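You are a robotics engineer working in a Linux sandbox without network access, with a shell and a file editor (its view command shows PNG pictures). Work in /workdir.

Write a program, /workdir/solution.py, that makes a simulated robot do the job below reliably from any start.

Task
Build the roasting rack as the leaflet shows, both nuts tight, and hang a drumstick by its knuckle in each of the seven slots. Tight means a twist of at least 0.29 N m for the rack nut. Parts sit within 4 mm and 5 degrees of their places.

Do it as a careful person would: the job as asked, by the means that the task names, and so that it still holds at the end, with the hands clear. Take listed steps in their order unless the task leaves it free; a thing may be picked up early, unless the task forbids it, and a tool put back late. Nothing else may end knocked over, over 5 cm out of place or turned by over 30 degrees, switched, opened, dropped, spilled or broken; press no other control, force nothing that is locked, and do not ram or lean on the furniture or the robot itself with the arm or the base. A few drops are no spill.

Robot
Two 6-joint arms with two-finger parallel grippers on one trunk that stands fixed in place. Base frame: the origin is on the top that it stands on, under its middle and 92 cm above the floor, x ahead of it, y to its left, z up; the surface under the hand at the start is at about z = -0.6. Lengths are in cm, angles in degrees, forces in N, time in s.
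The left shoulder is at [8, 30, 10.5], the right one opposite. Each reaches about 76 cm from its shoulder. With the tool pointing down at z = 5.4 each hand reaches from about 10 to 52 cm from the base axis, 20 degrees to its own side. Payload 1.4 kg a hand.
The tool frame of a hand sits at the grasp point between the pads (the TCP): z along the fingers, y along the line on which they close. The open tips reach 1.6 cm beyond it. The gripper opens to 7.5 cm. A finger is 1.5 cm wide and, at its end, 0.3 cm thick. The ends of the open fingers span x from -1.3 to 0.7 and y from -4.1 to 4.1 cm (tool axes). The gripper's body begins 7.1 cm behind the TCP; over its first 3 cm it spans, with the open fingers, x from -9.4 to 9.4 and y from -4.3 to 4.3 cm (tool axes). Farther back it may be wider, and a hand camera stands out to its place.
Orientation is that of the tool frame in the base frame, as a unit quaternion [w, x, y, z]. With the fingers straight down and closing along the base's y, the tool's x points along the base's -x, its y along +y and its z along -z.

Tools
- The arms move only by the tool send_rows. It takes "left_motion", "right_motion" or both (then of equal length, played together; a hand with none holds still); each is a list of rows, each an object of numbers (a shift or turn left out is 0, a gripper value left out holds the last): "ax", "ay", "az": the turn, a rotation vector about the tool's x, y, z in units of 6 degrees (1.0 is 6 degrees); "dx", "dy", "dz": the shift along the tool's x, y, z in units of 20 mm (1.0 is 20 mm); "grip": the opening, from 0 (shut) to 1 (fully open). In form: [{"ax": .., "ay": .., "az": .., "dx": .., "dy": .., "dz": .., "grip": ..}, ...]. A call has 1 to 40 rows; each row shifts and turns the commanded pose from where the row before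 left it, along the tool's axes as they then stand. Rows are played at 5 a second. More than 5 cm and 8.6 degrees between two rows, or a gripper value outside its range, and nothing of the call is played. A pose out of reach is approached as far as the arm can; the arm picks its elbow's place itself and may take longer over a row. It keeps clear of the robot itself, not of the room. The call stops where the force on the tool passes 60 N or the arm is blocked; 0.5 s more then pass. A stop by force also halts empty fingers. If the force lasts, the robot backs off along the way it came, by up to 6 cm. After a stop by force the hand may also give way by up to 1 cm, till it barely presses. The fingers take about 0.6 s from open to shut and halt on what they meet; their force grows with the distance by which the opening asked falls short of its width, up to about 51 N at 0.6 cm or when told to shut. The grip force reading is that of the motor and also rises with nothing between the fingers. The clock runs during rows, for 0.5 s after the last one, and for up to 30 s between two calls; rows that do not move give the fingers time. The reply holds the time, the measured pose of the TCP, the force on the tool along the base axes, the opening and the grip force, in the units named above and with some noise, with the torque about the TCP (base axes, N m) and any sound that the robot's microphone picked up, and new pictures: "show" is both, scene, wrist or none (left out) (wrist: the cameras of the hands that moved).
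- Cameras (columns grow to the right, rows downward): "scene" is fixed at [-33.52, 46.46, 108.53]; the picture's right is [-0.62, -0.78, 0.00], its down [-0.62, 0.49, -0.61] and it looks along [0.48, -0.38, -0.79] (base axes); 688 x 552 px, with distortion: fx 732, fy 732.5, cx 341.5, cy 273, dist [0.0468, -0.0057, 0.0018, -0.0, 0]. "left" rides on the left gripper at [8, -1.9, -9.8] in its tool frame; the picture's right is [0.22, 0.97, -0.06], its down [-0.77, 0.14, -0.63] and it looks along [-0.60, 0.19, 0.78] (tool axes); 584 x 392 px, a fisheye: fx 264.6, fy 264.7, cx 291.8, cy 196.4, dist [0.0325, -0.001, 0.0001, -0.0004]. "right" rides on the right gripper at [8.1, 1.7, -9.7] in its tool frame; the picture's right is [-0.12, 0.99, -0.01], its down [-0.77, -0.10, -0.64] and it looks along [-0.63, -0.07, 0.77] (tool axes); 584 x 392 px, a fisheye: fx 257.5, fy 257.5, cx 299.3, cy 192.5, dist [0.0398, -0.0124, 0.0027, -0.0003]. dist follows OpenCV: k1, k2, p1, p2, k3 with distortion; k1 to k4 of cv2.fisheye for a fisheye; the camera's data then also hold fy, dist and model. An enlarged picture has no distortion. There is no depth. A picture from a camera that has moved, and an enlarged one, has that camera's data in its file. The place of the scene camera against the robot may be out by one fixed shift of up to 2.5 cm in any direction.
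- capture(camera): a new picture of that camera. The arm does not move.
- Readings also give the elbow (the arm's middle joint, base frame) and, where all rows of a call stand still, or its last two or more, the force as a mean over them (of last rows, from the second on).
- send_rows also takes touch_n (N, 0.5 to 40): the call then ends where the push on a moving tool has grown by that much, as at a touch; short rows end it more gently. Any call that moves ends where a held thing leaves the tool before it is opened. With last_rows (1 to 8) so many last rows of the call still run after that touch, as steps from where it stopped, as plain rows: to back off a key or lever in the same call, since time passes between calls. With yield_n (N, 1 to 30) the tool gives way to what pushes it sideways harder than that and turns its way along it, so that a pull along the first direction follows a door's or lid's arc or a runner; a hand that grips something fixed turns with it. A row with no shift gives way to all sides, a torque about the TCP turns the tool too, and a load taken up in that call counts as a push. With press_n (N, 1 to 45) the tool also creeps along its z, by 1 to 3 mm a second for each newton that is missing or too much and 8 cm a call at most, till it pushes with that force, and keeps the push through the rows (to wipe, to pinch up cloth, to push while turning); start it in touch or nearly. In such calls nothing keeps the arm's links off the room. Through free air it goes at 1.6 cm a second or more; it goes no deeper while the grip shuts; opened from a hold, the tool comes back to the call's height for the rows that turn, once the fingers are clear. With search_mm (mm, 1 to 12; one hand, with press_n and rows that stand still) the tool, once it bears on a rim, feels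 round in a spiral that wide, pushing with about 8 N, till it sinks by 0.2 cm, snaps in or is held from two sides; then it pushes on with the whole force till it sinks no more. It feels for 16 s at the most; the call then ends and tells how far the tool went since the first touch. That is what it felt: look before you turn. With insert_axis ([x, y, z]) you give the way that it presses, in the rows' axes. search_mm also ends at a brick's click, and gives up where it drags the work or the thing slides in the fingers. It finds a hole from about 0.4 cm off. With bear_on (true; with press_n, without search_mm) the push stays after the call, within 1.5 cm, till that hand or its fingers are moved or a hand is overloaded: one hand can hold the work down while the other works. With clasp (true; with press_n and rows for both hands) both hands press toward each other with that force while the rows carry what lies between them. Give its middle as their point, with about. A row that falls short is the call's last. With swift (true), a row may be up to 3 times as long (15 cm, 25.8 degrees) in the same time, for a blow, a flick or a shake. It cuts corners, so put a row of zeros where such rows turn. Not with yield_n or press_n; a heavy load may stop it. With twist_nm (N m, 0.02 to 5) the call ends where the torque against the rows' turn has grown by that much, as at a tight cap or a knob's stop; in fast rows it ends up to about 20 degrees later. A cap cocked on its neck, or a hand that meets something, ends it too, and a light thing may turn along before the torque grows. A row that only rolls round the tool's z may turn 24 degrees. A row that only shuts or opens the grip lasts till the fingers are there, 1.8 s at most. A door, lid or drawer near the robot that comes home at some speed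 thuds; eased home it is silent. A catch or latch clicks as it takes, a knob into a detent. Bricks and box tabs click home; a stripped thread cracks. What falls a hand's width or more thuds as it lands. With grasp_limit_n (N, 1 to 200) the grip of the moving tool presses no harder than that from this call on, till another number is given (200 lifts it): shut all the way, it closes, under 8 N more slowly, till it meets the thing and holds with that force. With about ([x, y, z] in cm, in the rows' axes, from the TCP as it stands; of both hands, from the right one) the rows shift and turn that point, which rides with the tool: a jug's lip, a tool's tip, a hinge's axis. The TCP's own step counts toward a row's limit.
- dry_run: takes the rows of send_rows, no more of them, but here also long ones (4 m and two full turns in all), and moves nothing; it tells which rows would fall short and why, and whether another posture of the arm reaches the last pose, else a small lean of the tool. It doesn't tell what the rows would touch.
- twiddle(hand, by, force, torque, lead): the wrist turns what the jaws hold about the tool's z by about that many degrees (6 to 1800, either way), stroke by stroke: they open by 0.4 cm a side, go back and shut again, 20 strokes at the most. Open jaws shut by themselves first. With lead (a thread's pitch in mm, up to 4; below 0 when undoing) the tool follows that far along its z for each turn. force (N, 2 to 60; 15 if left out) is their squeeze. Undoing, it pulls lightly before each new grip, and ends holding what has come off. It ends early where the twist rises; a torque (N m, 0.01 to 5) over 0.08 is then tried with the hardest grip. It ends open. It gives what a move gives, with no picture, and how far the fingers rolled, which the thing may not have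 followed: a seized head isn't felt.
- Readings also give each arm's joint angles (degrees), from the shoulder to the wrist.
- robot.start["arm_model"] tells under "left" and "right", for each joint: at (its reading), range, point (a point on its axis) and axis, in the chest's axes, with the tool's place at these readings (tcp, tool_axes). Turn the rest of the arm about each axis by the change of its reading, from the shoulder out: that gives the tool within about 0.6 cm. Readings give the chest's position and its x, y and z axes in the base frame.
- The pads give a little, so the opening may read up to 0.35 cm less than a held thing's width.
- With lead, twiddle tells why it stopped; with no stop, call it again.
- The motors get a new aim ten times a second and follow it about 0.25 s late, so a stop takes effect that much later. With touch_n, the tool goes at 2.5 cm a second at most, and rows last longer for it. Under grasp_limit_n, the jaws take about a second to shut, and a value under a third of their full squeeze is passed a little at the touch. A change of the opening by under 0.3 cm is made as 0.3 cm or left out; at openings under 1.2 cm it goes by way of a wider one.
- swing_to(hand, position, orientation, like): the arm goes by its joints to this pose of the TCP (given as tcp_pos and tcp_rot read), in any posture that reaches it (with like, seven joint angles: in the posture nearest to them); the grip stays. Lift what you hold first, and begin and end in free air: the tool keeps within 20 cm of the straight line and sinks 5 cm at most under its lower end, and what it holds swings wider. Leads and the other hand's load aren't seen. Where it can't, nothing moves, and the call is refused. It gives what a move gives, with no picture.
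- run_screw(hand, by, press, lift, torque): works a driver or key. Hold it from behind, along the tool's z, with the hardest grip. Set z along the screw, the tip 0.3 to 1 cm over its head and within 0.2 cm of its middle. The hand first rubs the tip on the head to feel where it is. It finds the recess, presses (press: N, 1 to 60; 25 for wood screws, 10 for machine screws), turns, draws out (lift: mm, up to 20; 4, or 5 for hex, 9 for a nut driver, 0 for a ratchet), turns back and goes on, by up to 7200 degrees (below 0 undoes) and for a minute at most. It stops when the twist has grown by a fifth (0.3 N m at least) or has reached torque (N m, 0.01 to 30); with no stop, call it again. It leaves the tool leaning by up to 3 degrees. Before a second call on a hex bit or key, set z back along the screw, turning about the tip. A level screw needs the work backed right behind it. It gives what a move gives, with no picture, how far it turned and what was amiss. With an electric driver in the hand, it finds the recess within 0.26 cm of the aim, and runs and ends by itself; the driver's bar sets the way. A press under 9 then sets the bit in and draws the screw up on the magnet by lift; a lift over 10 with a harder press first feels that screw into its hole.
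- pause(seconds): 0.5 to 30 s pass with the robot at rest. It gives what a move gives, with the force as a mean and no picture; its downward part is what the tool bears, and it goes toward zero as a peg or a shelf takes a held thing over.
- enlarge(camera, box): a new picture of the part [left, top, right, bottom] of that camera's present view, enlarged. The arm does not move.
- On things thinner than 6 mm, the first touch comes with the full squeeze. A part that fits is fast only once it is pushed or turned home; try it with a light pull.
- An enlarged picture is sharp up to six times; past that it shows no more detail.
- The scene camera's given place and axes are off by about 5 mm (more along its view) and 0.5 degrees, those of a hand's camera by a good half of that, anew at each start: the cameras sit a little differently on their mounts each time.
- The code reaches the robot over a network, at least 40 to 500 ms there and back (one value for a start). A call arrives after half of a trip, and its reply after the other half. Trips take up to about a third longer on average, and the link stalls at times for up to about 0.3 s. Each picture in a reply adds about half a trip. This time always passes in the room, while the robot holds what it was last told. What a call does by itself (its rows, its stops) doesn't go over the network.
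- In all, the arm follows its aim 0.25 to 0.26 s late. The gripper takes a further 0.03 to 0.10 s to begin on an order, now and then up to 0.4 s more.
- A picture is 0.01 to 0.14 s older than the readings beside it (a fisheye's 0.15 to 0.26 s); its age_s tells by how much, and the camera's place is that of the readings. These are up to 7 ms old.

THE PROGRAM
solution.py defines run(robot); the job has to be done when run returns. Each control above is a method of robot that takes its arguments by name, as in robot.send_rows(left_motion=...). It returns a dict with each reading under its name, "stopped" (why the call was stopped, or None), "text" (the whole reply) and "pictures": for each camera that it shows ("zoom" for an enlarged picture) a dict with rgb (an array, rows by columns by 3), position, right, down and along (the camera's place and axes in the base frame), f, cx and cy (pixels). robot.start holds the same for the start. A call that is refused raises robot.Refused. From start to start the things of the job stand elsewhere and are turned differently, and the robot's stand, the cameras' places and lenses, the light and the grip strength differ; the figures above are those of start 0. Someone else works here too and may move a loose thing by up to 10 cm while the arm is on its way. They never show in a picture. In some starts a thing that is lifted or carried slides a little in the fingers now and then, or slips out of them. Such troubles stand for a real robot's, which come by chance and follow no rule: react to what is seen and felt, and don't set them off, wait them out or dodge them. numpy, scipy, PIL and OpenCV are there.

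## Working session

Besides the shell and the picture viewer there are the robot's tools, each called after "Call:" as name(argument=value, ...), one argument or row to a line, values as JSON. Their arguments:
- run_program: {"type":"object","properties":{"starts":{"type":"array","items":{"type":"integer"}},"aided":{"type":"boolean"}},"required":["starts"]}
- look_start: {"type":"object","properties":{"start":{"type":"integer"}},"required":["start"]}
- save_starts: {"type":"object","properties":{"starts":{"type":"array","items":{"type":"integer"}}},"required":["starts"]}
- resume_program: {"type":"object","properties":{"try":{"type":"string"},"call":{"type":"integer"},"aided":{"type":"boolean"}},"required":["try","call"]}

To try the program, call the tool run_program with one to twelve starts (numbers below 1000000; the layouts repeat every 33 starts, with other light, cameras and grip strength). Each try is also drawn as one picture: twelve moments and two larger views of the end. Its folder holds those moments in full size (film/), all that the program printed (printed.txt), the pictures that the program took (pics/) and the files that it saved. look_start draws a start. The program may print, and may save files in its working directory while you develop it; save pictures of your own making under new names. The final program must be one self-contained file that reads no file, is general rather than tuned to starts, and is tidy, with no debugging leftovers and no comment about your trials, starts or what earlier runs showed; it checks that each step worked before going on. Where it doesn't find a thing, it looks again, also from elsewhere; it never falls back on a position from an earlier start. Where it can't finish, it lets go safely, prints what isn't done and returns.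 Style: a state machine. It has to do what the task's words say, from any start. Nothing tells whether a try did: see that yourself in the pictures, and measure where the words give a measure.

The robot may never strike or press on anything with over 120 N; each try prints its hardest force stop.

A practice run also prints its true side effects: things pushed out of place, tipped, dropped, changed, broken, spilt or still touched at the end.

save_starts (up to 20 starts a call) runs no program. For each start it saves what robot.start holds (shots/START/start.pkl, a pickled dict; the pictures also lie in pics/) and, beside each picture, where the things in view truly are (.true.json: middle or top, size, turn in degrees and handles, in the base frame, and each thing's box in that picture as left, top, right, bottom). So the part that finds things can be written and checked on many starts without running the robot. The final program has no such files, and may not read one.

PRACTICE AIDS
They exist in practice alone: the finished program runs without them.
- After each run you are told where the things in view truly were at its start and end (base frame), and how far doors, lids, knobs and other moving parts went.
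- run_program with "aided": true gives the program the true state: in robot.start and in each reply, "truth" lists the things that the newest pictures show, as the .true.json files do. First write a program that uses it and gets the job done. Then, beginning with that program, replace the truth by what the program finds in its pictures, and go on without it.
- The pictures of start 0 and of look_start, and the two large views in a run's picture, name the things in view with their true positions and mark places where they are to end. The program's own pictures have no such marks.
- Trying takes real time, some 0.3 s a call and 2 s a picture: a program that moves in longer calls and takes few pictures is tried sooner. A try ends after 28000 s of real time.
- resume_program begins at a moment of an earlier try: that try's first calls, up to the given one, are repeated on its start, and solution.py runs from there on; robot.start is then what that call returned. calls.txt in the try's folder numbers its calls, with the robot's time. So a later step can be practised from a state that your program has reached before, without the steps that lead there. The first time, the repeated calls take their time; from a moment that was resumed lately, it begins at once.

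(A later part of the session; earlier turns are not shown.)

```bash
cd /workdir && cat src/job.py
```

```text
# ----------------------------------------------------------------- handling
SQUEEZE, EMPTY = {"post": 200, "rail": 200, "nut": 25, "knuckle": 2, "drumstick": 4}, 0.5
ENDS, RAIL_TOP, STUD_TOP = (SOCKET_X, -SOCKET_X), SOCKET_FLOOR + POST_SHOULDER + RAIL_THICKNESS, SOCKET_FLOOR + POST_LENGTH
# How far a part may be from where it is thought to be: as it lies, in the fingers, and in the rack.
LYING = {"post": (0.25, 0.25, 0.02, 0.1, 0.1, 8), "rail": (0.25, 0.25, 0.03, 0.1, 0.1, 1), "nut": (0.25, 0.25, 0.02, 0, 0, 0),
         "drumstick": (0.25, 0.25, 0.05, 0.5, 0.5, 3)}
HELD = {"post": (0.06, 0.04, 0.06, 0.3, 0.7, 0.3), "rail": (0.1, 0.05, 0.1, 0.5, 2, 0.5), "nut": (0.08, 0.05, 0.08, 0.5, 2, 0.5),
        "drumstick": (0.2, 0.05, 0.2, 3, 6, 0), "knuckle": (0.06, 0.03, 0.06, 0.5, 1, 0.5)}
BUILT = {"tray": (0.2, 0.2, 0.01, 0, 0, 0.7), "post": (0.15, 0.15, 0.1, 0.5, 0.5, 1), "rail": (0.25, 0.25, 0.02, 0.4, 0.4, 1),
         "nut": (0.15, 0.15, 0.06, 0, 0, 0), "drumstick": (0.2, 0.2, 0.03, 1, 1, 0)}


class Lost(Trouble):
    def __init__(self, part):
        super().__init__(f"the {part.kind} is not where it was")
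        self.part = part


class Hands:
    """Looking at, taking and setting down parts."""

    def __init__(self, robot):
        self.calibration = Calibration(robot.start)
        self.arms = [Arm(robot, hand, self.calibration) for hand in SIDE]
        self.arms[0].other, self.arms[1].other = self.arms[::-1]
        self.room = Room(self.arms)
        self.tray = self.rail = self.scale = None
        self.grippy, self.firm_pinch = False, 4.5

    def holder(self):
        return next((arm for arm in self.arms if arm.load), None)

    def park(self, arm):
        if norm(arm.rest - arm.aim) > 1:
            arm.sweep(self.room.route(arm, arm.rest))

    def travel(self, arm, q):
        self.park(arm.other)
        arm.sweep(self.room.route(arm, q))

    def go_to(self, arm, target):
        self.travel(arm, arm.nearest(target[None])[0])

    def inspect(self, points, side, reach, margin):
        """A wide and an enlarged picture of some points, from about that side, by the hand that can take them best."""
        target = np.reshape(points, (-1, 3)).mean(0)
        choices = [c for arm in self.arms for c in self.room.viewpoints(arm, target, side, reach)]
        if not choices:
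            return []
        _, arm, q = min(choices, key=lambda c: c[0])
        self.travel(arm, q)
        return [arm.glance(), arm.look(points, margin)]

    def move_rack(self, change):
        for part in self.room.parts:
            if part.seat is not None:
                part.T = change @ part.T

    def track(self, part, views, spread, centre=None, shape=None, guess=None):
        """Find a part anew near its place; with the tray or the fitted rail, the whole rack goes along."""
        guess = part.T if guess is None else guess
        frame = pose(p=corners_of(part.shape(), guess, self.scale).mean(0) if centre is None else centre)
        if part is self.rail:
            covers = [p.corners() for p in self.room.fitted("nut") + self.room.fitted("drumstick")]
            views = [view.without(covers) for view in views]
        fit = refit(OUTLINES[shape or part.shape()], views, guess, self.scale, frame, spread)
        taken = any(norm((other.T - fit.T)[:3, 3]) < 0.8 for other in self.room.all(part.kind) if other is not part)
        if taken or fit.support < max(0.6 - 0.05 * part.unseen, 0.45):
            part.unseen += 1
            raise Lost(part)
        if part.seat == 0:
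            level = [pose(turn(Z, heading(T[:3, 0])), T[:3, 3] * (1, 1, 0)) for T in (fit.T, part.T)]
            self.move_rack(level[0] @ inv(level[1]))
        part.T = fit.T

    def grips(self, arm):
        """Whether the fingers stand as far apart as what they should hold is wide."""
        return -0.35 < arm.opening - WIDTHS[arm.by] * self.scale < 0.3

    def check_hold(self, arm, views):
        """Find the hand's load anew in its pictures; a knuckle, which may show poorly, keeps its last place if need be."""
        tool, knuckle = arm.tool(), arm.by == "knuckle"
        fit = refit(OUTLINES[arm.by], [view.carried(tool) for view in views], tool @ (arm.hold if knuckle else arm.grasped),
                    self.scale, tool @ pose(p=0.7 * Z), HELD[arm.by], (5, 1, 5, 1, 5, 1))
        if not self.grips(arm) or fit.support <= 0.45 and not knuckle:
            raise Trouble(f"the {arm.by} is not in the fingers as it should be")
        if fit.support > 0.45:
            arm.hold = inv(tool) @ fit.T

    def check_swing(self, arm, views):
        """Find how a drumstick hangs from its knuckle; tells whether it shows well."""
        if not self.grips(arm):
            raise Trouble("the knuckle is not in the fingers as it should be")
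        hung = [corners_of("drumstick", p.T, self.scale * np.array([1.1, 1.1, 1])) for p in self.room.fitted("drumstick")]
        tool, views = arm.tool(), [view.without([self.rail.corners(), *hung], self.rail.T[2, 3]) for view in views]
        T = swung(views[0], tool @ pose(p=(-0.1, 0, 0.75)), self.scale)
        pivot = T @ pose(p=KNUCKLE_MIDDLE * self.scale * Z)
        for _ in range(2):
            fit = Fit(OUTLINES["drumstick"], views, T, self.scale, pivot, HELD["drumstick"])
            T = fit.T
        show(fit, fit.guess)
        arm.hold = inv(tool) @ (T if fit.support > 0.4 else dangle(tool, arm.grasped))
        return fit.support > 0.4

    def past_load(self, arm, views):
        """The views without what the hand's load hides in them."""
        return [view.without([corners_of(arm.load.kind, view.tool @ arm.hold, self.scale)]) for view in views]

    def seize(self, plan, by):
        """Look at the part from close by and take hold of it; the pads centre it and draw it square."""
        arm, part, spread = plan.arm, plan.part, LYING[plan.part.kind]
        P('fetch', by, part.T[:3, 3], arm.hand, float(plan.merit), 'z', (part.T @ plan.grasp)[:3, 2])
        arm.grip(SPANS[by] * self.scale)
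        self.go_to(arm, before(part, part.T @ plan.grasp))
        expected = part.points()
        view = arm.look(part.corners(), 3)
        self.track(part, [view], np.maximum(spread, (0, 0, 2 * view.doubt, 0, 0, 0)))
        if norm(part.points() - expected).max() > 1.2:
            raise Trouble(f"the {part.kind} has moved")
        if part.kind == "rail":
            arm.slide(shifted(part.T @ plan.grasp, 1.7 * Z))
            self.track(part, [arm.glance()], spread)
            arm.creep(shifted(part.T @ plan.grasp, 1.7 * Z))
        elif norm(part.points() - expected).max() > 0.4:
            arm.slide(before(part, part.T @ plan.grasp))
        arm.slide(part.T @ plan.grasp, 0.7)
        arm.creep(part.T @ plan.grasp)
        P('miss', (inv(part.T @ plan.grasp) @ arm.tool())[:3, 3], arm.force, 'sag', arm.sag)
        if part.kind == "drumstick":
            arm.pinch(WIDTHS[by] * self.scale, SQUEEZE[by])
        else:
            arm.grip(0, SQUEEZE[by] if part.seat is None else 10)
        P('open', arm.opening - WIDTHS[by] * self.scale, arm.grip_force)
        off, arm.by = inv(arm.tool()) @ part.T @ plan.grasp, by
        arm.hold = arm.grasped = pose(turn(turn_of(off) * Y), off[:3, 3] * (1, 0, 1)) @ inv(plan.grasp)
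        if not self.grips(arm):
            raise Trouble(f"the fingers have missed the {by}")
        arm.load, arm.lift = part, arm.tool()[None]

    def fetch(self, plan, by):
        """Take a part and lift it; a drumstick is first raised in a light pinch, in which its knuckle can turn."""
        self.seize(plan, by)
        arm, plan.part.home = plan.arm, plan.part.T
        rises = raising(plan.part) if by == "knuckle" else np.zeros((1, 3))
        arm.lift = shifted(arm.tool(), np.vstack([rises, rises[-1] + np.outer(np.arange(1, 8), 0.6 * Z)]))
        if by == "knuckle":
            arm.follow(arm.lift[1:-7], give=60)
            arm.grip(0, SQUEEZE[by] if self.grippy else self.firm_pinch)
        arm.follow(arm.lift[-7:], give=60)

    def let_go(self, arm, place):
        """Take the push off, open the fingers and draw back from the load, which should then rest at this place."""
        part, part.T = arm.load, place
        arm.send([arm.q])
        arm.grip((HANGING_SPAN if arm.by == "knuckle" else SPANS[arm.by]) * self.scale, 5 if part.kind == "drumstick" else 200)
        arm.load = None
        arm.slide(before(part, arm.tool()), 0.7, give=40)

    def put_back(self, arm):
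        self.go_to(arm, arm.lift[-1])
        arm.follow(arm.lift[::-1], give=60)
        self.let_go(arm, arm.load.home)

    def lose(self, part):
        if part in self.room.parts:
            self.room.parts.remove(part)
            self.room.missing.append(part)
            part.seat, part.turns, part.twists = 0 if part is self.tray else None, 0, []

    def enter(self, arm, meeting, measure, lookouts, points, press, depth):
        """Press these points of the load on a rim, at the measured place and then round it, till they sink in so deep.

        meeting() is the load's pose on the rim, and the lookouts are poses in its frame; measure(views) finds the rim anew."""
        def aim(height, aside=0):
            return shifted(meeting(), height * Z + aside) @ inv(arm.hold)

        def misses():
            return apply(arm.tool() @ arm.hold, points) - apply(meeting(), points)

        def sight():
            return [arm.glance(), arm.look([apply(T, points) for T in (meeting(), arm.tool() @ arm.hold)], 3)]

        def line_up():
            views = []
            for lookout in lookouts:
                self.go_to(arm, meeting() @ lookout @ inv(arm.hold))
                views += sight()
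            self.check_hold(arm, views)
            measure(self.past_load(arm, views))
            arm.slide(aim(0.6), 0.4)
            for _ in range(3):
                arm.creep(aim(0.4), apply(arm.hold, points), 0.06)
                measure(self.past_load(arm, sight()))
                P('above', misses().ravel(), 'sag', arm.sag)
                if norm(misses()[:, :2]).max() < 0.1:
                    break
            if norm(misses()[:, :2]).max() > 0.45:
                raise Trouble(f"the {arm.load.kind} does not get over its place")

        def sinks(aside, radii):
            arm.bear(aim(-0.2, aside), press - 0.2)
            for radius in radii:
                if radius:
                    arm.circle(aim(-0.2, aside), radius, press - 0.2)
                P('circled' if radius else 'below', misses().ravel(), arm.force)
                if misses()[:, 2].mean() < -0.8 * depth:
                    arm.follow([aim(-press, aside)] * 2)
                    P('pushed', misses().ravel(), arm.force)
                if misses()[:, 2].max() < -depth:
                    return True
            return False

        for reach in (0.25, 0.17, 0.4):
            line_up()
            if sinks(0, (0, 0.25, 0.4, 0.6)):
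                return
            for spot in ring(reach, 6, 0)[[0, 3, 1, 4, 2, 5]] @ turn(Z, self.room.random.uniform(0, 360)):
                arm.slide(aim(0.6, spot), 0.3)
                arm.creep(aim(0.4, spot), apply(arm.hold, points), 0.07, 3)
                P('peck', spot, misses().ravel())
                if sinks(spot, (0, 0.3)):
                    return
            arm.grasped = shifted(arm.grasped, -max(misses()[:, 2].min() - 0.1, 0) * arm.tool()[2, :3])
            arm.slide(aim(2), 0.5, give=40)
        raise Trouble(f"the {arm.load.kind} does not go in")


# ------------------------------------------------------------------ the job
# Angles of the right arm from which its camera looks over the counter; the left arm mirrors them.
SURVEY = np.array([(3, -8, 82, 84, 0, 0), (22, -12, 84, 86, -25, 60), (8, -5, 79, 86, 20, -100), (20, -12, 88, 76, 0, 20),
                   (30, 0, 74, 86, -25, 110), (38, 5, 69, 86, 25, -50), (48, 15, 59, 76, -10, 30), (55, -5, 83, 82, -30, -20),
                   (50, 12, 62, 86, 10, -112), (65, 12, 64, 86, -25, 85)], float)
COUNTS = {"rail": 1, "drumstick": 7, "post": 2, "nut": 2}
SINKING_PER_TURN, FREE_TURNS = 0.085, 4.5
MOST_TROUBLES, MOST_SEARCHES = 30, 6


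class Job(Hands):
    """The state machine: each state is a method that returns the name of the next one."""

    def __init__(self, robot):
        super().__init__(robot)
        self.mirages, self.troubles = [], []
        self.part, self.searches, self.refusal = None, 0, robot.Refused
        self.straight = self.checked = False

    def run(self):
        state = "rise"
        while state:
            P('STATE', state); self.state = state; checkpoint(state, self)
            try:
                state = getattr(self, state)()
            except (Trouble, self.refusal) as trouble:
                print(f"{state}: {trouble}")
                P('TROUBLE', state, trouble)
                self.troubles.append(trouble)
                state = "recover" if len(self.troubles) < MOST_TROUBLES else "finish"

    # Finding the parts
    def rise(self):
        """Lift the hands to where their cameras can look over the counter."""
        shares = np.arange(1, 11) / 10
        self.arms[0].grip(1.1)
        for arm in self.arms:
            T = arm.tool()
            pitches = turn(unit(np.cross(T[:3, 3] - foot(arm.hand), Z)), 35 * shares)
            arm.send(arm.nearest(pose(pitches @ T[:3, :3], T[:3, 3] + np.outer(shares, Z) * (25 - T[2, 3]))))
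            arm.grip(1.1)
            arm.sweep([self.outlooks(arm)[0]])
        return "survey"

    @staticmethod
    def outlooks(arm):
        return SURVEY * np.where([1, 0, 0, 0, 1, 1], -SIDE[arm.hand], 1)

    def scan(self):
        views = []
        for arm in self.arms[::-1]:
            for q in self.outlooks(arm) + self.room.random.normal(0, 3 * min(self.searches, 2), SURVEY.shape) * (1, 0, 0, 0, 0, 0):
                arm.sweep([q])
                views.append(arm.picture(*WIDE))
            arm.sweep([self.outlooks(arm)[0]])
        return views

    def survey(self):
        """Calibrate the arms on the counter, and find the parts and the tall things around them."""
        views = self.calibration.learn(self.scan())
        self.views = views
        tray = max(find_tray(views), key=lambda f: f.merit, default=None)
        if tray is None or tray.support < 0.7:
            self.searches += 1
            return "survey" if self.searches < 3 else "finish"
        self.scale, self.tray = tray.scale, Part("tray", tray.T, tray.scale)
        self.tray.seat = 0
        self.room.parts.append(self.tray)
        self.room.missing = [Part(kind, self.tray.at(0, 14, 0), self.scale) for kind, count in COUNTS.items() for _ in range(count)]
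        self.rail = self.room.missing[0]
        self.adopt(views, "rail")
        self.adopt(views, "drumstick")
        self.room.chart(views)
        self.room.fence()
        self.room.choose_rests()
        views += self.look_round(self.tray.at(0, 14, 6)[:3, 3])
        self.adopt(views, "post")
< truncated lines 307-573 >
...0.0, 0.0]
        arm.slide(self.round_nut(nut, yaw, press) @ grasp, 0.5)
        while yaw > low:
            yaw = max(yaw - np.interp(max(twists[-3:]), (0.05, 0.1, 0.3), (10 if nut.twists else 24, 10, 3)), low)
            arm.follow([self.round_nut(nut, yaw, press) @ grasp] * 2, swift=True)
            twists.append(arm.torque[2] - np.median(arm.idle_twists[-30:]))
            if max(twists) < 0.06:
                arm.idle_twists.append(arm.torque[2])
            steady = np.convolve(twists, (0.5, 0.5), "valid")
            slipping = twists[-1] < max(twists) - 0.1 or steady[-3:].max() < steady[:-3].max(initial=0) + 0.02
            if steady[-1] > TWIST_AIM or steady.max() > 0.2 and slipping:
                break
        P('wrench', float(nut.turns), np.array(twists[2:]), float(np.median(arm.idle_twists[-30:])), arm.opening, arm.force, arm.other.hand, arm.reply[arm.other.hand + '_wrist_force'])
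        arm.send([arm.q])
        return steady.max()

    def straighten_rack(self):
        """Rock the rail back once, which levers the posts' feet to the front of their sockets.

        The rack then can't lean under the front row, whose drumsticks would glide out of slots that slope."""
        rail, back = self.rail, self.tray.T[:3, 1]
        rail.shifts, upright = rail.shifts + 1, -self.rack_lean() * back
        plan = best(plan_carry(self.room, arm, rail, shifted(rail.T, upright + back)[None], 0) for arm in self.arms)
        self.straight = plan.merit < HOPELESS or rail.shifts > 3
        if self.straight:
            return "choose"
        arm, _, _ = self.take(plan, "rail")
        self.seize(plan, "rail")
        arm.load, tool = None, arm.tool()
        for way in (0.9, 0.1):
            arm.slide(shifted(tool, upright + way * back), 0.15)
            P('rocked', (arm.tool() - tool)[:3, 3] @ self.tray.T[:3, :3], arm.force)
        arm.send([arm.q])
        arm.grip(SPANS["rail"] * self.scale)
        arm.slide(before(rail, arm.tool()), 0.7, give=40)
        self.move_rack(pose(p=upright))
        self.straight = abs(self.rack_lean()) < 0.25
        return "choose"

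    def rack_lean(self):
        """How far the rail stands behind the sockets, as seen from the front."""
        views = [view for x in (-9, 9) for view in self.inspect(self.tray.at(x, 0, 10)[:3, 3], Z - 0.7 * X, 24, 11)]
        self.track(self.rail, views, BUILT["rail"])
        fit = refit(OUTLINES["tray"], [view.without([self.rail.corners()]) for view in views], self.tray.T, self.scale,
                    pose(p=self.tray.T[:3, 3]), BUILT["tray"])
        P('lean', (inv(fit.T) @ self.rail.T)[:2, 3], turn_of(inv(fit.T) @ self.rail.T), fit.support, fit.T[:2, 3])
        return np.clip((inv(fit.T) @ self.rail.T)[1, 3], -0.5, 0.5) if fit.support > 0.5 else -0.1

    # Hanging the drumsticks
    def hang_drumstick(self):
        """Share the loose drumsticks out among the free slots, and hang one in the first open row."""
        rail, slots, arm = self.rail, self.free_seats("drumstick", SLOTS), self.holder()
        row = [slot for slot in slots if slot[1] == slots[0][1]]
        ways = {(arm, slot): hanging_ways(self.room, arm, rail, slot) for arm in self.arms for slot in slots}
        if arm:
            slot = max(row, key=lambda slot: ways[arm, slot][2].max())
        else:
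            table = [plan_drumstick(self.room, part, slots, ways) for part in self.room.loose("drumstick")]
            plan = best(plan for plan in share_out(table, [1.1 if slot in row else 1 for slot in slots]) if plan.goal in row)
            if not plan.part.upright() and self.ease(plan, lambda: plan_drumstick(self.room, plan.part, [plan.goal], ways)[0], -0.1):
                return "choose"
            arm, _, slot = self.take(plan, "knuckle")
        tool, views = self.bring_upright(arm, slot)
        self.track(rail, self.past_load(arm, views), BUILT["rail"], knuckle_spot(rail, slot, 0, 0))
        arm.slide(self.over_slot(arm, tool, slot, *HANGING_WAY[1]), 0.7)
        views = self.sight_knuckle(arm)
        self.check_hold(arm, views)
        self.track(rail, self.past_load(arm, views), BUILT["rail"], knuckle_spot(rail, slot, 0, 0))
        # Fingertips that brush the rail shake the hanging drumsticks out of their slots, so they stay above it.
        up = max(0.35 - lowest_tip(inv(rail.T) @ self.over_slot(arm, tool, slot, 0, 0), HANGING_SPAN), 0.3) / self.scale
        arm.creep(self.over_slot(arm, tool, slot, HANGING_WAY[1][0], up + 0.2))
        arm.slide(self.over_slot(arm, tool, slot, 0, up + 0.2), 0.4)
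        self.set_down_knuckle(arm, tool, slot, up)
        return "choose"

    def bring_upright(self, arm, slot):
        """Bring the drumstick before its slot; gives the tool's turn at which it hangs straight, and pictures from there.

        Where it sticks at a slant that the hand can't make up for, the hand leans till the weight turns it between the pads."""
        yaw, lean, merit = hanging_ways(self.room, arm, self.rail, slot)
        lag, reached = 0, None
        for _ in range(9):
            views = self.sight_knuckle(arm)
            clear = self.check_swing(arm, views)
            straight = lean_of(arm.hold[:3, 2])
            lag, amiss = max(lag, abs(straight - lean_of(arm.tool()[2, :3]))), abs(lean - straight)
            self.grippy |= clear and lag > 3.3 * self.firm_pinch
            k = np.argmax(merit - amiss / 150 - 0.7 * (amiss > 3) + (0.25 if clear else -0.25) * (yaw == reached)
                          + self.room.whim(arm.load, len(merit)) / 3)
            tool = plumb(yaw[k], arm.hold[:3, 2])
            P('upright', float(straight), 'slant', float(straight - lean_of(arm.tool()[2, :3])), 'tilt', float(arm.hold[1, 2]), 'way', float(yaw[k]), lean[k], float(merit[k]), arm.grip_force, apply(arm.hold, KNUCKLE_MIDDLE * self.scale * Z))
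            if amiss[k] > 3:
                self.lean_over(arm, lean[k] + math.copysign(lag, lean[k] - straight))
                lag, reached = 0, None
            elif clear and yaw[k] == reached:
                return tool, views
            else:
                # With the camera on the rail's side, the meat shows only from higher up and farther out.
                hidden = np.clip(-slot[1] * tool[:3, 0] @ self.rail.T[:3, 1], 0, 1)
                arm.squeeze, reached = self.firm_pinch, yaw[k]
                self.go_to(arm, self.over_slot(arm, tool, slot, *HANGING_WAY[0] + hidden * np.array([0.9, 3.1 + max(straight, 0) / 10])))
        raise Trouble("the drumstick does not hang straight")

    def lean_over(self, arm, lean):
        """Go to the nearest pose in free air in which the hand leans so far."""
        for spread in (0.3, 0.6, 1, 1, 1.5, 1.5):
            tool, aside = arm.tool(), self.room.random.normal(0, spread, (1000, 4))
            q, _ = self.room.roomy(arm, leaning(heading(tool[:3, 1]) - 90 + 120 * aside[:, 3], lean, tool[:3, 3] + 15 * aside[:, :3], TIP))
            if len(q):
                return self.travel(arm, q[effort(q, arm.aim).argmin()])
        raise Trouble("there is no room to lean the hand")

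    def over_slot(self, arm, tool, slot, out, up):
        """The pose, turned like this tool, that puts the held knuckle so far out of its slot and above the rail.
        It allows for the knuckle's slipping toward the camera's side as the fingers open."""
        spot = knuckle_spot(self.rail, slot, out - 0.08 * slot[1] * tool[:3, 0] @ self.rail.T[:3, 1], up)
        return shifted(tool, spot - apply(tool @ arm.hold, KNUCKLE_MIDDLE * self.scale * Z))

    @staticmethod
    def sight_knuckle(arm):
        return [arm.glance(), arm.look((arm.tool() @ arm.hold)[:3, 3] - Z, 4)]

    def set_down_knuckle(self, arm, tool, slot, up):
        part, target = arm.load, self.over_slot(arm, tool, slot, 0, up)
        P('slid', (arm.tool() - target)[:3, 3])
        arm.creep(target, within=0.12, tries=3)
        self.check_hold(arm, self.sight_knuckle(arm))
        P('held', arm.opening, float(up), 'tip', float(lowest_tip(inv(self.rail.T) @ arm.tool(), arm.opening)), apply(arm.hold, KNUCKLE_MIDDLE * self.scale * Z), 'at', apply(inv(self.rail.T), (arm.tool() @ arm.hold)[:3, 3]) / self.scale - (slot[0], 0, 0))
        if norm((self.over_slot(arm, arm.tool(), slot, 0, up) - arm.tool())[:3, 3] * (1, 1, 0.6)) > 0.5:
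            arm.slide(self.over_slot(arm, tool, slot, *HANGING_WAY[0]), 0.5)
            raise Trouble("the drumstick does not go into its slot")
        part.seat = slot
        self.let_go(arm, self.place_of(part))
        self.track(part, [arm.look(part.T[:3, 3], 4)], BUILT["drumstick"])
        P('hung', slot, apply(inv(self.rail.T), part.T[:3, 3]) / self.scale - (slot[0], 0, 0))

    def place_of(self, drumstick):
        return self.rail.at(drumstick.seat[0], drumstick.seat[1] * HANGING_PLACE, 0)

    def askew(self):
        """The hanging drumsticks that have crept toward their slots' mouths."""
        return [p for p in self.room.fitted("drumstick") if (inv(self.place_of(p)) @ p.T)[1, 3] * p.seat[1] > 0.32 + 0.05 * p.failures]

    def reseat_drumstick(self):
        part, plans = self.askew()[0], []
        for arm in self.arms:
            yaw, lean, merit = hanging_ways(self.room, arm, self.rail, part.seat, [part])
            k = (merit + self.room.whim(part, len(merit))).argmax()
            pick = leaning(yaw[k], lean[k], part.at(0, 0, KNUCKLE_MIDDLE)[:3, 3], tip_depth(0.45, lean[k]))
            plans.append(Plan(merit[k], arm, part, inv(part.T) @ pick, part.seat))
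        arm, _, slot = self.take(best(plans), "knuckle")
        self.seize(best(plans), "knuckle")
        part.seat, part.failures, tool = None, part.failures + 1, arm.tool()
        arm.follow([shifted(tool, 0.5 * Z), *line(shifted(tool, 0.5 * Z), self.over_slot(arm, tool, slot, 0, 0.5), 0.3)])
        self.set_down_knuckle(arm, tool, slot, 0.4)
        return "choose"

    # Checking, recovering and ending
    def check(self):
        """Look over the rack from several sides, and find each of its topmost parts anew."""
        topped = self.rail.seat is not None
        base, height = (self.rail, RAIL_TOP) if topped else (self.tray, RAIL_TOP / 2)
        views = [view for x in (-9, 9) for side in (-0.6 * X, 0.2 * X)
                 for view in self.inspect(self.tray.at(x, 0, height)[:3, 3], Z + side, 22, 9)]
        if not self.find_rack(base, views):
            self.lose(self.tray if self.room.fitted("nut") else base)
            return "choose"
        for part in self.room.fitted("nut") + self.room.fitted("drumstick") if topped else self.room.fitted("post"):
            if not self.find_fitted(part, views):
                self.lose(part)
            P('seen', part.kind, part.seat, (inv(base.T) @ part.T)[:3, 3] / self.scale)
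            if part.kind == "post" and part.T[2, 3] > SOCKET_FLOOR + 0.3:
                part.seat = None
            if part.kind == "nut" and part.seat and norm((part.T - base.at(part.seat, 0, 0))[:2, 3]) > 0.7:
                part.seat, part.turns, part.twists = None, 0, []
            if part.tight() and (inv(base.T) @ part.T)[2, 3] > 0.3:
                part.twists = []
                raise Trouble("a nut is stuck above the rail")
        self.checked = True
        return "choose"

    def find_rack(self, base, views):
        """Find the tray or the fitted rail at its place or, if the rack has slid, anywhere in the views."""
        def guesses():
            yield base.T
            for T in level_matches(views, OUTLINES[base.kind], pose(p=base.T[2, 3] * Z), self.scale, 1):
                yield T @ pose(turn(Z, 180 * (T[:3, 0] @ base.T[:3, 0] < 0)))

        for guess in guesses():
            with contextlib.suppress(Lost):
                self.track(base, views, BUILT[base.kind], guess=guess)
                return True
        return False

    def find_fitted(self, part, views):
        """Find a part of the rack in these views or, failing that, in closer ones from other sides."""
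        for look in range(3):
            if look:
                views = self.look_round(part.corners().mean(0), 16, 5 if part.kind != "post" else 9)
            with contextlib.suppress(Lost):
                self.track(part, best_views(views, part.corners()), np.maximum(BUILT[part.kind], (0, 0, 0.2, 0, 0, 0)))
                return True
        return False

    def recover(self):
        """Note what is lost, open empty hands, draw up from what they are close to, and put back what will not go in."""
        if self.tray is None:
            return "survey" if len(self.troubles) < 3 else "finish"
        lost, barred = (getattr(self.troubles[-1], name, None) for name in ("part", "arm"))
        if barred:
            self.room.note_refusal(barred)
            with contextlib.suppress(Trouble):
                barred.back_out()
        if lost and lost.seat is None:
            self.mirages.append(lost.T[:3, 3])
            self.lose(lost)
        if self.part:
            self.part.failures += 1
        for arm in self.arms:
            if arm.load:
                arm.wait(4)
                if arm.opening < EMPTY:
                    if arm.by == "knuckle":
                        self.grippy, self.firm_pinch = False, min(self.firm_pinch + 1.2, 8)
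                    arm.load.T = arm.tool()
                    self.lose(arm.load)
                    arm.load = None
            if not arm.load and arm.span == 0:
                arm.grip(min(arm.opening + 1.6, FULL_OPENING))
            lacking = 2 - self.room.clearance(arm, arm.q[None])[0]
            if lacking > 0 and not (arm.load and arm.by == "knuckle"):
                with contextlib.suppress(Trouble):
                    arm.slide(shifted(arm.tool(), max(lacking, 4) * Z), 0.7, give=60)
        arm = self.holder()
        if arm and (arm.load.failures % 3 == 2 and arm.by != "post" or arm.by == "drumstick" or not self.grips(arm)):
            self.put_back(arm)
        elif not arm and self.part and self.part.seat is None and self.part.failures % 3 == 2:
            self.lose(self.part)
        return "check" if any(part and part.seat is not None for part in (lost, self.part)) else "choose"

    def finish(self):
        """Set down what is still held, take the hands clear and tell what isn't done."""
        for arm in self.arms:
            with contextlib.suppress(Trouble):
                if arm.load:
                    self.put_back(arm)
                if self.tray:
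                    self.park(arm)
        placed = collections.Counter(p.kind for p in self.room.parts if p.seat is not None and (p.kind != "nut" or p.tight()))
        left = [f"{count - placed[kind]} of {count} {kind}(s)" for kind, count in COUNTS.items() if placed[kind] < count]
        left += ["the last check"] * (not left and (not self.checked or bool(self.room.missing or self.askew())))
        print("Not done: " + ", ".join(left) if left else "Done: the rack is built and loaded.")


def run(robot):
    Job(robot).run()
```

```bash
cd /workdir && sed -n 305,575p src/job.py
```

```text
        views += self.look_round(self.tray.at(0, 14, 6)[:3, 3])
        self.adopt(views, "post")
        self.adopt(views, "nut")
        return "choose"

    def look_round(self, centre, reach=32, margin=17):
        sides = turn(Z, self.room.random.uniform(0, 120) + np.arange(3) * 120) @ (0.6, 0, 1)
        return [view for side in sides for view in self.inspect(centre, side, reach, margin)]

    def adopt(self, views, kind, near=None):
        """Give the missing parts of a kind the best free places at which the views show one; strayed ones are sought near a point."""
        def credit(fit):
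            place = fit.T[:3, 3]
            doubt = 0.1 * sum(norm(place - mirage) < 1.5 for mirage in self.mirages)
            if kind in ("post", "nut"):
                doubt += 0.006 * max(min(norm(place[:2] - part.T[:2, 3]) for part in wanted) - 15, 0)
            if near is not None:
                doubt += norm((place - near)[:2]) > 25 or self.room.to_surroundings(place[None], 0)[0] < 0.3
            return fit.merit - doubt

        wanted = [p for p in self.room.missing if p.kind == kind]
        if kind == "tray":
            fits = [f for f in find_tray(views) if abs(f.scale / self.scale - 1) < 0.015 and norm((f.T - self.tray.T)[:3, 3]) < 12]
        else:
            fits = find(views, kind, self.scale, COUNTS[kind] + 5, near is not None)
        for fit in sorted(fits, key=credit, reverse=True): P('cand', kind, fit.T[:3, 3], fit.T[:3, 2], float(fit.merit), fit.support, float(credit(fit)))
        for fit in sorted([f for f in fits if f.support > 0.55 and credit(f) > 0.25], key=credit, reverse=True):
            if wanted and (kind == "tray" or self.room.overlap(wanted[0], fit.T, [self.tray] * (fit.support > 0.8)) < 0.45):
                part = wanted.pop(0)
                if kind == "tray":
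                    self.move_rack(fit.T @ inv(part.T))
                part.T = fit.T
                self.room.missing.remove(part)
                self.room.parts.append(part)
                P('adopt', kind, fit.T[:3, 3], fit.T[:3, 2], float(fit.merit), fit.support)
        self.room.fence()

    def search(self):
        """Look for a missing part: where it was last, then at ever other places round the tray."""
        part, self.searches = self.room.missing[0], self.searches + 1
        if self.searches > MOST_SEARCHES:
            return "finish"
        places = [self.tray.at(*spot, 0) for spot in ((22, 6), (-22, 6), (0, 14), (0, -8))]
        places = [part.T, *sorted(places, key=lambda T: norm((T - part.T)[:2, 3])), part.T]
        centre = places[self.searches - 1][:3, 3] * (1, 1, 0) + 3 * Z
        self.adopt(self.look_round(centre), part.kind, centre)
        if part not in self.room.missing:
            self.searches = 0
        return "choose"

    def choose(self):
        """The leaflet's next step."""
        if self.room.missing:
            return "search"
        if self.room.loose("post"):
            return "stand_post"
        if self.room.loose("rail"):
            return "lay_rail"
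        if not all(nut.tight() for nut in self.room.all("nut")):
            return "fit_nut"
        if not self.straight:
            return "straighten_rack"
        if self.room.loose("drumstick"):
            return "hang_drumstick"
        if not self.checked:
            return "check"
        return "reseat_drumstick" if self.askew() else "finish"

    def candidates(self, kind):
        """The arms and the parts among which to choose: just the one that is held, if there is one."""
        if self.holder() and self.holder().load.kind != kind:
            self.put_back(self.holder())
        return ([self.holder()], [self.holder().load]) if self.holder() else (self.arms, self.room.loose(kind))

    def free_seats(self, kind, seats):
        return [seat for seat in seats if seat not in [p.seat for p in self.room.all(kind)]]

    def take(self, plan, by):
        """Settle on a plan and get its part into the hand, unless it is in the rack."""
        self.part, self.checked = plan.part, False
        if plan.merit < HOPELESS:
            self.mirages.append(plan.part.T[:3, 3])
            raise Trouble(f"no hand can move the {plan.part.kind}")
        if not plan.arm.load and plan.part.seat is None:
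            self.fetch(plan, by)
        return plan.arm, plan.part, plan.goal

    def ease(self, plan, replan, enough):
        """Where a plan's merit is not enough, carry its part to where replan() does better; tells whether it did."""
        part, start, onward = plan.part, plan.part.T, []
        if plan.merit > enough or self.holder() or part.seat is not None or part.shifts > 3:
            return False
        stops = stopovers(self.room, part, self.tray)
        for part.T in stops:
            onward.append(replan().merit)
        part.T, better = start, np.greater(onward, plan.merit + 0.25)
        if not better.any():
            return False
        worth = (np.interp(onward, (-13, -8, -1, enough + 0.6), (-3.5, -1.5, -1, enough + 0.6)) - 0.03 * norm((stops - self.tray.T)[:, :2, 3]))[better]
        carry = best(plan_carry(self.room, arm, part, stops[better], 4, worth - worth.max()) for arm in self.arms)
        P('ease', part.kind, float(plan.merit), float(max(onward)), float(carry.merit), carry.goal[:3, 3], carry.goal[:3, 2])
        if carry.merit < max(plan.merit, HOPELESS):
            return False
        arm, _, stop = self.take(carry, part.kind)
        part.shifts += 1
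        self.go_to(arm, shifted(stop, 4 * Z) @ inv(arm.hold))
        self.check_hold(arm, [arm.glance()])
        arm.slide(shifted(stop, -0.3 * Z) @ inv(arm.hold), 0.5)
        self.let_go(arm, stop)
        return True

    # Building the rack
    def stand_post(self):
        tray, depth, (arms, posts) = self.tray, SOCKET_TOP - SOCKET_FLOOR, self.candidates("post")

        def plan_for(post, x):
            goals = tray.at(x, 0, SOCKET_FLOOR) @ pose(turn(Z, range(0, 360, 90)))
            return best(plan_carry(self.room, arm, post, goals, 5) for arm in arms)

        plan = best(share_out([[plan_for(post, x) for x in self.free_seats("post", ENDS)] for post in posts]))
        seat = inv(tray.T) @ plan.goal
        end = math.copysign(SOCKET_X, seat[0, 3])
        if self.ease(plan, lambda: plan_for(plan.part, end), -0.3):
            return "choose"
        arm, post, _ = self.take(plan, "post")

        def over_floor(height):
            return shifted(tray.T @ seat, height * self.scale * Z)

        def short():
            return (arm.tool() @ arm.hold - over_floor(0))[2, 3]

        self.enter(arm, lambda: over_floor(depth), lambda views: self.track(tray, views, BUILT["tray"], over_floor(depth)[:3, 3]),
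                   pose(p=np.outer((4.5, 2.5), Z)), [(0, 0, 0)], 1.1, 0.63)
        arm.slide(over_floor(-1.1) @ inv(arm.hold), 0.4)
        if short() > 0.3:
            arm.circle(over_floor(short() - 0.2) @ inv(arm.hold), 0.3, 1.1)
            arm.slide(over_floor(-1.1) @ inv(arm.hold), 0.4)
        P('home', (inv(over_floor(0)) @ arm.tool() @ arm.hold)[:3, 3], arm.force)
        left = short()
        if left > depth / 2:
            raise Trouble("the post does not go home")
        post.seat = end
        self.let_go(arm, over_floor(0))
        self.track(post, [arm.look(post.points())], BUILT["post"], post.T[:3, 3])
        return "check" if left > 0.35 else "choose"

    def lay_rail(self):
        """Lay the rail on the studs with its four slots to the front, if need be by way of a rest across the tray."""
        tray, holes, (arms, _) = self.tray, np.outer(ENDS, X * self.scale), self.candidates("rail")

        def plan_anew():
            return best(plan_carry(self.room, arm, self.rail, tray.at(0, 0, RAIL_TOP)[None], 3.5) for arm in arms)

        plan = plan_anew()
        if self.ease(plan, plan_anew, 0.1):
            return "choose"
        arm, rail, _ = self.take(plan, "rail")
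        self.enter(arm, lambda: tray.at(0, 0, STUD_TOP + RAIL_THICKNESS), lambda views: self.track(tray, views, BUILT["tray"], shape="frame"),
                   [pose(p=2 * Z)], holes, 0.9, 0.5)
        arm.slide(tray.at(0, 0, RAIL_TOP - 0.5) @ inv(arm.hold), 0.3)
        P('home', (apply(arm.tool() @ arm.hold, holes) - apply(tray.at(0, 0, RAIL_TOP), holes)).ravel(), arm.force)
        self.let_go(arm, tray.at(0, 0, RAIL_TOP))
        self.track(rail, [arm.look(rail.points())], (0.2, 0.2, 0.1, 1, 1, 1))
        P('rail', (inv(tray.T) @ rail.T)[:3, 3] / self.scale, turn_of(inv(tray.T) @ rail.T))
        if norm(apply(rail.T, holes) - apply(tray.at(0, 0, RAIL_TOP), holes)).max() > 0.7:
            raise Trouble("the rail is not on both studs")
        rail.seat, rail.T = 0, tray.at(0, 0, RAIL_TOP)
        return "choose"

    def fit_nut(self):
        """Set a nut on its stud, or go on with one that is not tight yet, and turn it till it resists."""
        begun = [nut for nut in self.room.fitted("nut") if not nut.tight()]
        arms, loose = self.candidates("nut")
        end = begun[0].seat if begun else self.free_seats("nut", ENDS)[0]
        ways = {arm: [turning(self.room, arm, self.rail, end, lean) for lean in range(5, 36, 5)] for arm in arms}

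        def plan_for(nuts):
            return best(plan_nut(self.room, arm, nut, ways[arm]) for arm in arms for nut in nuts)

        plan = plan_for(begun[:1] or loose)
        if self.ease(plan, lambda: plan_for([plan.part]), 0):
            return "choose"
        arm, nut, (_, grasp, high, low, brace) = self.take(plan, "nut")
        P('stroke', high, low, grasp[0, 2], None if brace is None else brace[:3, 2:].T.ravel())
        helper, (high, low) = arm.other, heading(self.rail.T[:3, 0]) + (high, low)
        if arm.load:
            self.start_nut(arm, next(p for p in self.room.all("post") if p.seat == end), high, low)
        else:
            arm.by = "nut"
            arm.grip(SPANS["nut"] * self.scale)
            self.go_to(arm, before(nut, self.round_nut(nut, low) @ grasp))
            self.track(nut, [arm.glance(), arm.look(nut.points(), 3)], BUILT["nut"])
            arm.slide(self.round_nut(nut, low) @ grasp, 0.7)
        braced = brace is not None and nut.failures < 3 and self.brace(helper, self.rail.T @ brace)
        self.screw(arm, nut, grasp, high, low, (1.0 if braced else 2.6) + 0.5 * min(len(nut.twists), 2))
        arm.grip(SPANS["nut"] * self.scale)
        if braced:
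            helper.slide(shifted(helper.tool(), 3 * Z), 0.7, give=40)
            self.park(helper)
        arm.slide(before(nut, arm.tool()), give=40)
        if len(nut.twists) > 9 and not nut.tight():
            raise Trouble("the nut does not get tight")
        return "check"

    def start_nut(self, arm, post, high, low):
        """Measure the stud from two sides, set the nut on it and give it a first turn."""
        nut = arm.load
        arm.hold = arm.grasped = arm.grasped @ pose(turn(Z, heading(inv(arm.grasped)[:3, 1]) - 90))

        def on_stud(yaw, height=0.0):
            return pose(turn(Z, yaw), post.at(0, 0, POST_LENGTH)[:3, 3] + height * Z)

        def measure(views):
            if (arm.tool() @ arm.hold - on_stud(0))[2, 3] > 1.2:
                self.track(self.rail, views, BUILT["rail"], on_stud(0)[:3, 3])
                post.T = self.rail.at(post.seat, 0, SOCKET_FLOOR - RAIL_TOP)
                self.track(post, views[1::2], (0.12, 0.12, 0.05, 0, 0, 0), shape="stud")
                self.track(post, views[-1:], (0.1, 0.1, 0.01, 0, 0, 0), shape="stud")

        self.enter(arm, lambda: on_stud(high), measure, pose(turn(Z, (max(low - high, -90), 0)), 1.9 * Z), [(0, 0, 0)], 0.8, 0.28)
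        arm.follow(on_stud(np.linspace(high, low, 20), -0.9) @ inv(arm.hold))
        nut.seat, nut.T, nut.turns, arm.load = post.seat, on_stud(0, -0.65), (high - low) / 360, None

    def brace(self, helper, spot):
        """Bear on the rack with a hand's fingertips, so that it can't turn with a nut; tells whether there was a way."""
        helper.grip(BRACING_SPAN)
        try:
            way = self.room.route(helper, helper.nearest(shifted(spot, 3 * Z)[None])[0])
        except Trouble:
            P('NO BRACE')
            return False
        helper.sweep(way)
        helper.glance()
        helper.slide(shifted(spot, 0.5 * Z), 0.7)
        helper.creep(shifted(spot, 0.4 * Z), within=0.15)
        helper.bear(spot, 1.5)
        P('braced', (helper.tool() - spot)[:3, 3], helper.force)
        return True

    def round_nut(self, nut, yaw, press=0.0):
        """Frames on a fitted nut's axis, a little above the rail."""
        return pose(turn(Z, yaw), (*nut.T[:2, 3], self.rail.at(nut.seat, 0, 0.4)[2, 3] - press))

    def screw(self, arm, nut, grasp, high, low, press):
        """Run a nut down stroke by stroke: lightly and fast at first, then with a firm grip, feeling the twist."""
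        yaws = np.linspace(high, low, 2 + int((high - low) / 15))
        for _ in range(int(12 * 360 / (high - low))):
            arm.grip(SPANS["nut"] * self.scale)
            arm.follow(self.round_nut(nut, yaws[-2::-1]) @ grasp, swift=True)
            nut.T[2, 3] = self.rail.at(nut.seat, 0, max(0.6 - SINKING_PER_TURN * nut.turns, 0))[2, 3]
            self.track(nut, [arm.glance(), arm.look(nut.points(), 3)], BUILT["nut"])
            arm.creep(self.round_nut(nut, high) @ grasp, within=0.12)
            firm = nut.turns > FREE_TURNS * self.scale
            arm.grip(0, 200 if firm else 12)
            if not self.grips(arm):
                raise Trouble("the fingers have missed the nut")
            nut.turns += (high - low) / 360
            if not firm:
                arm.follow(self.round_nut(nut, yaws[1:], 0.4) @ grasp, swift=True)
                arm.idle_twists.append(arm.torque[2])
                P('fast', arm.opening, arm.force, arm.torque)
            elif (twist := self.wrench(arm, nut, grasp, high, low, press)) > 0.2:
                return nut.twists.append(twist)
        raise Trouble("the nut does not get tight")

    def wrench(self, arm, nut, grasp, yaw, low, press):
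        """One firm stroke that bears down on the rack; it ends where the twist, which it gives, is enough or grows no more."""
        twists = [0.0, 0.0]
        arm.slide(self.round_nut(nut, yaw, press) @ grasp, 0.5)
        while yaw > low:
```

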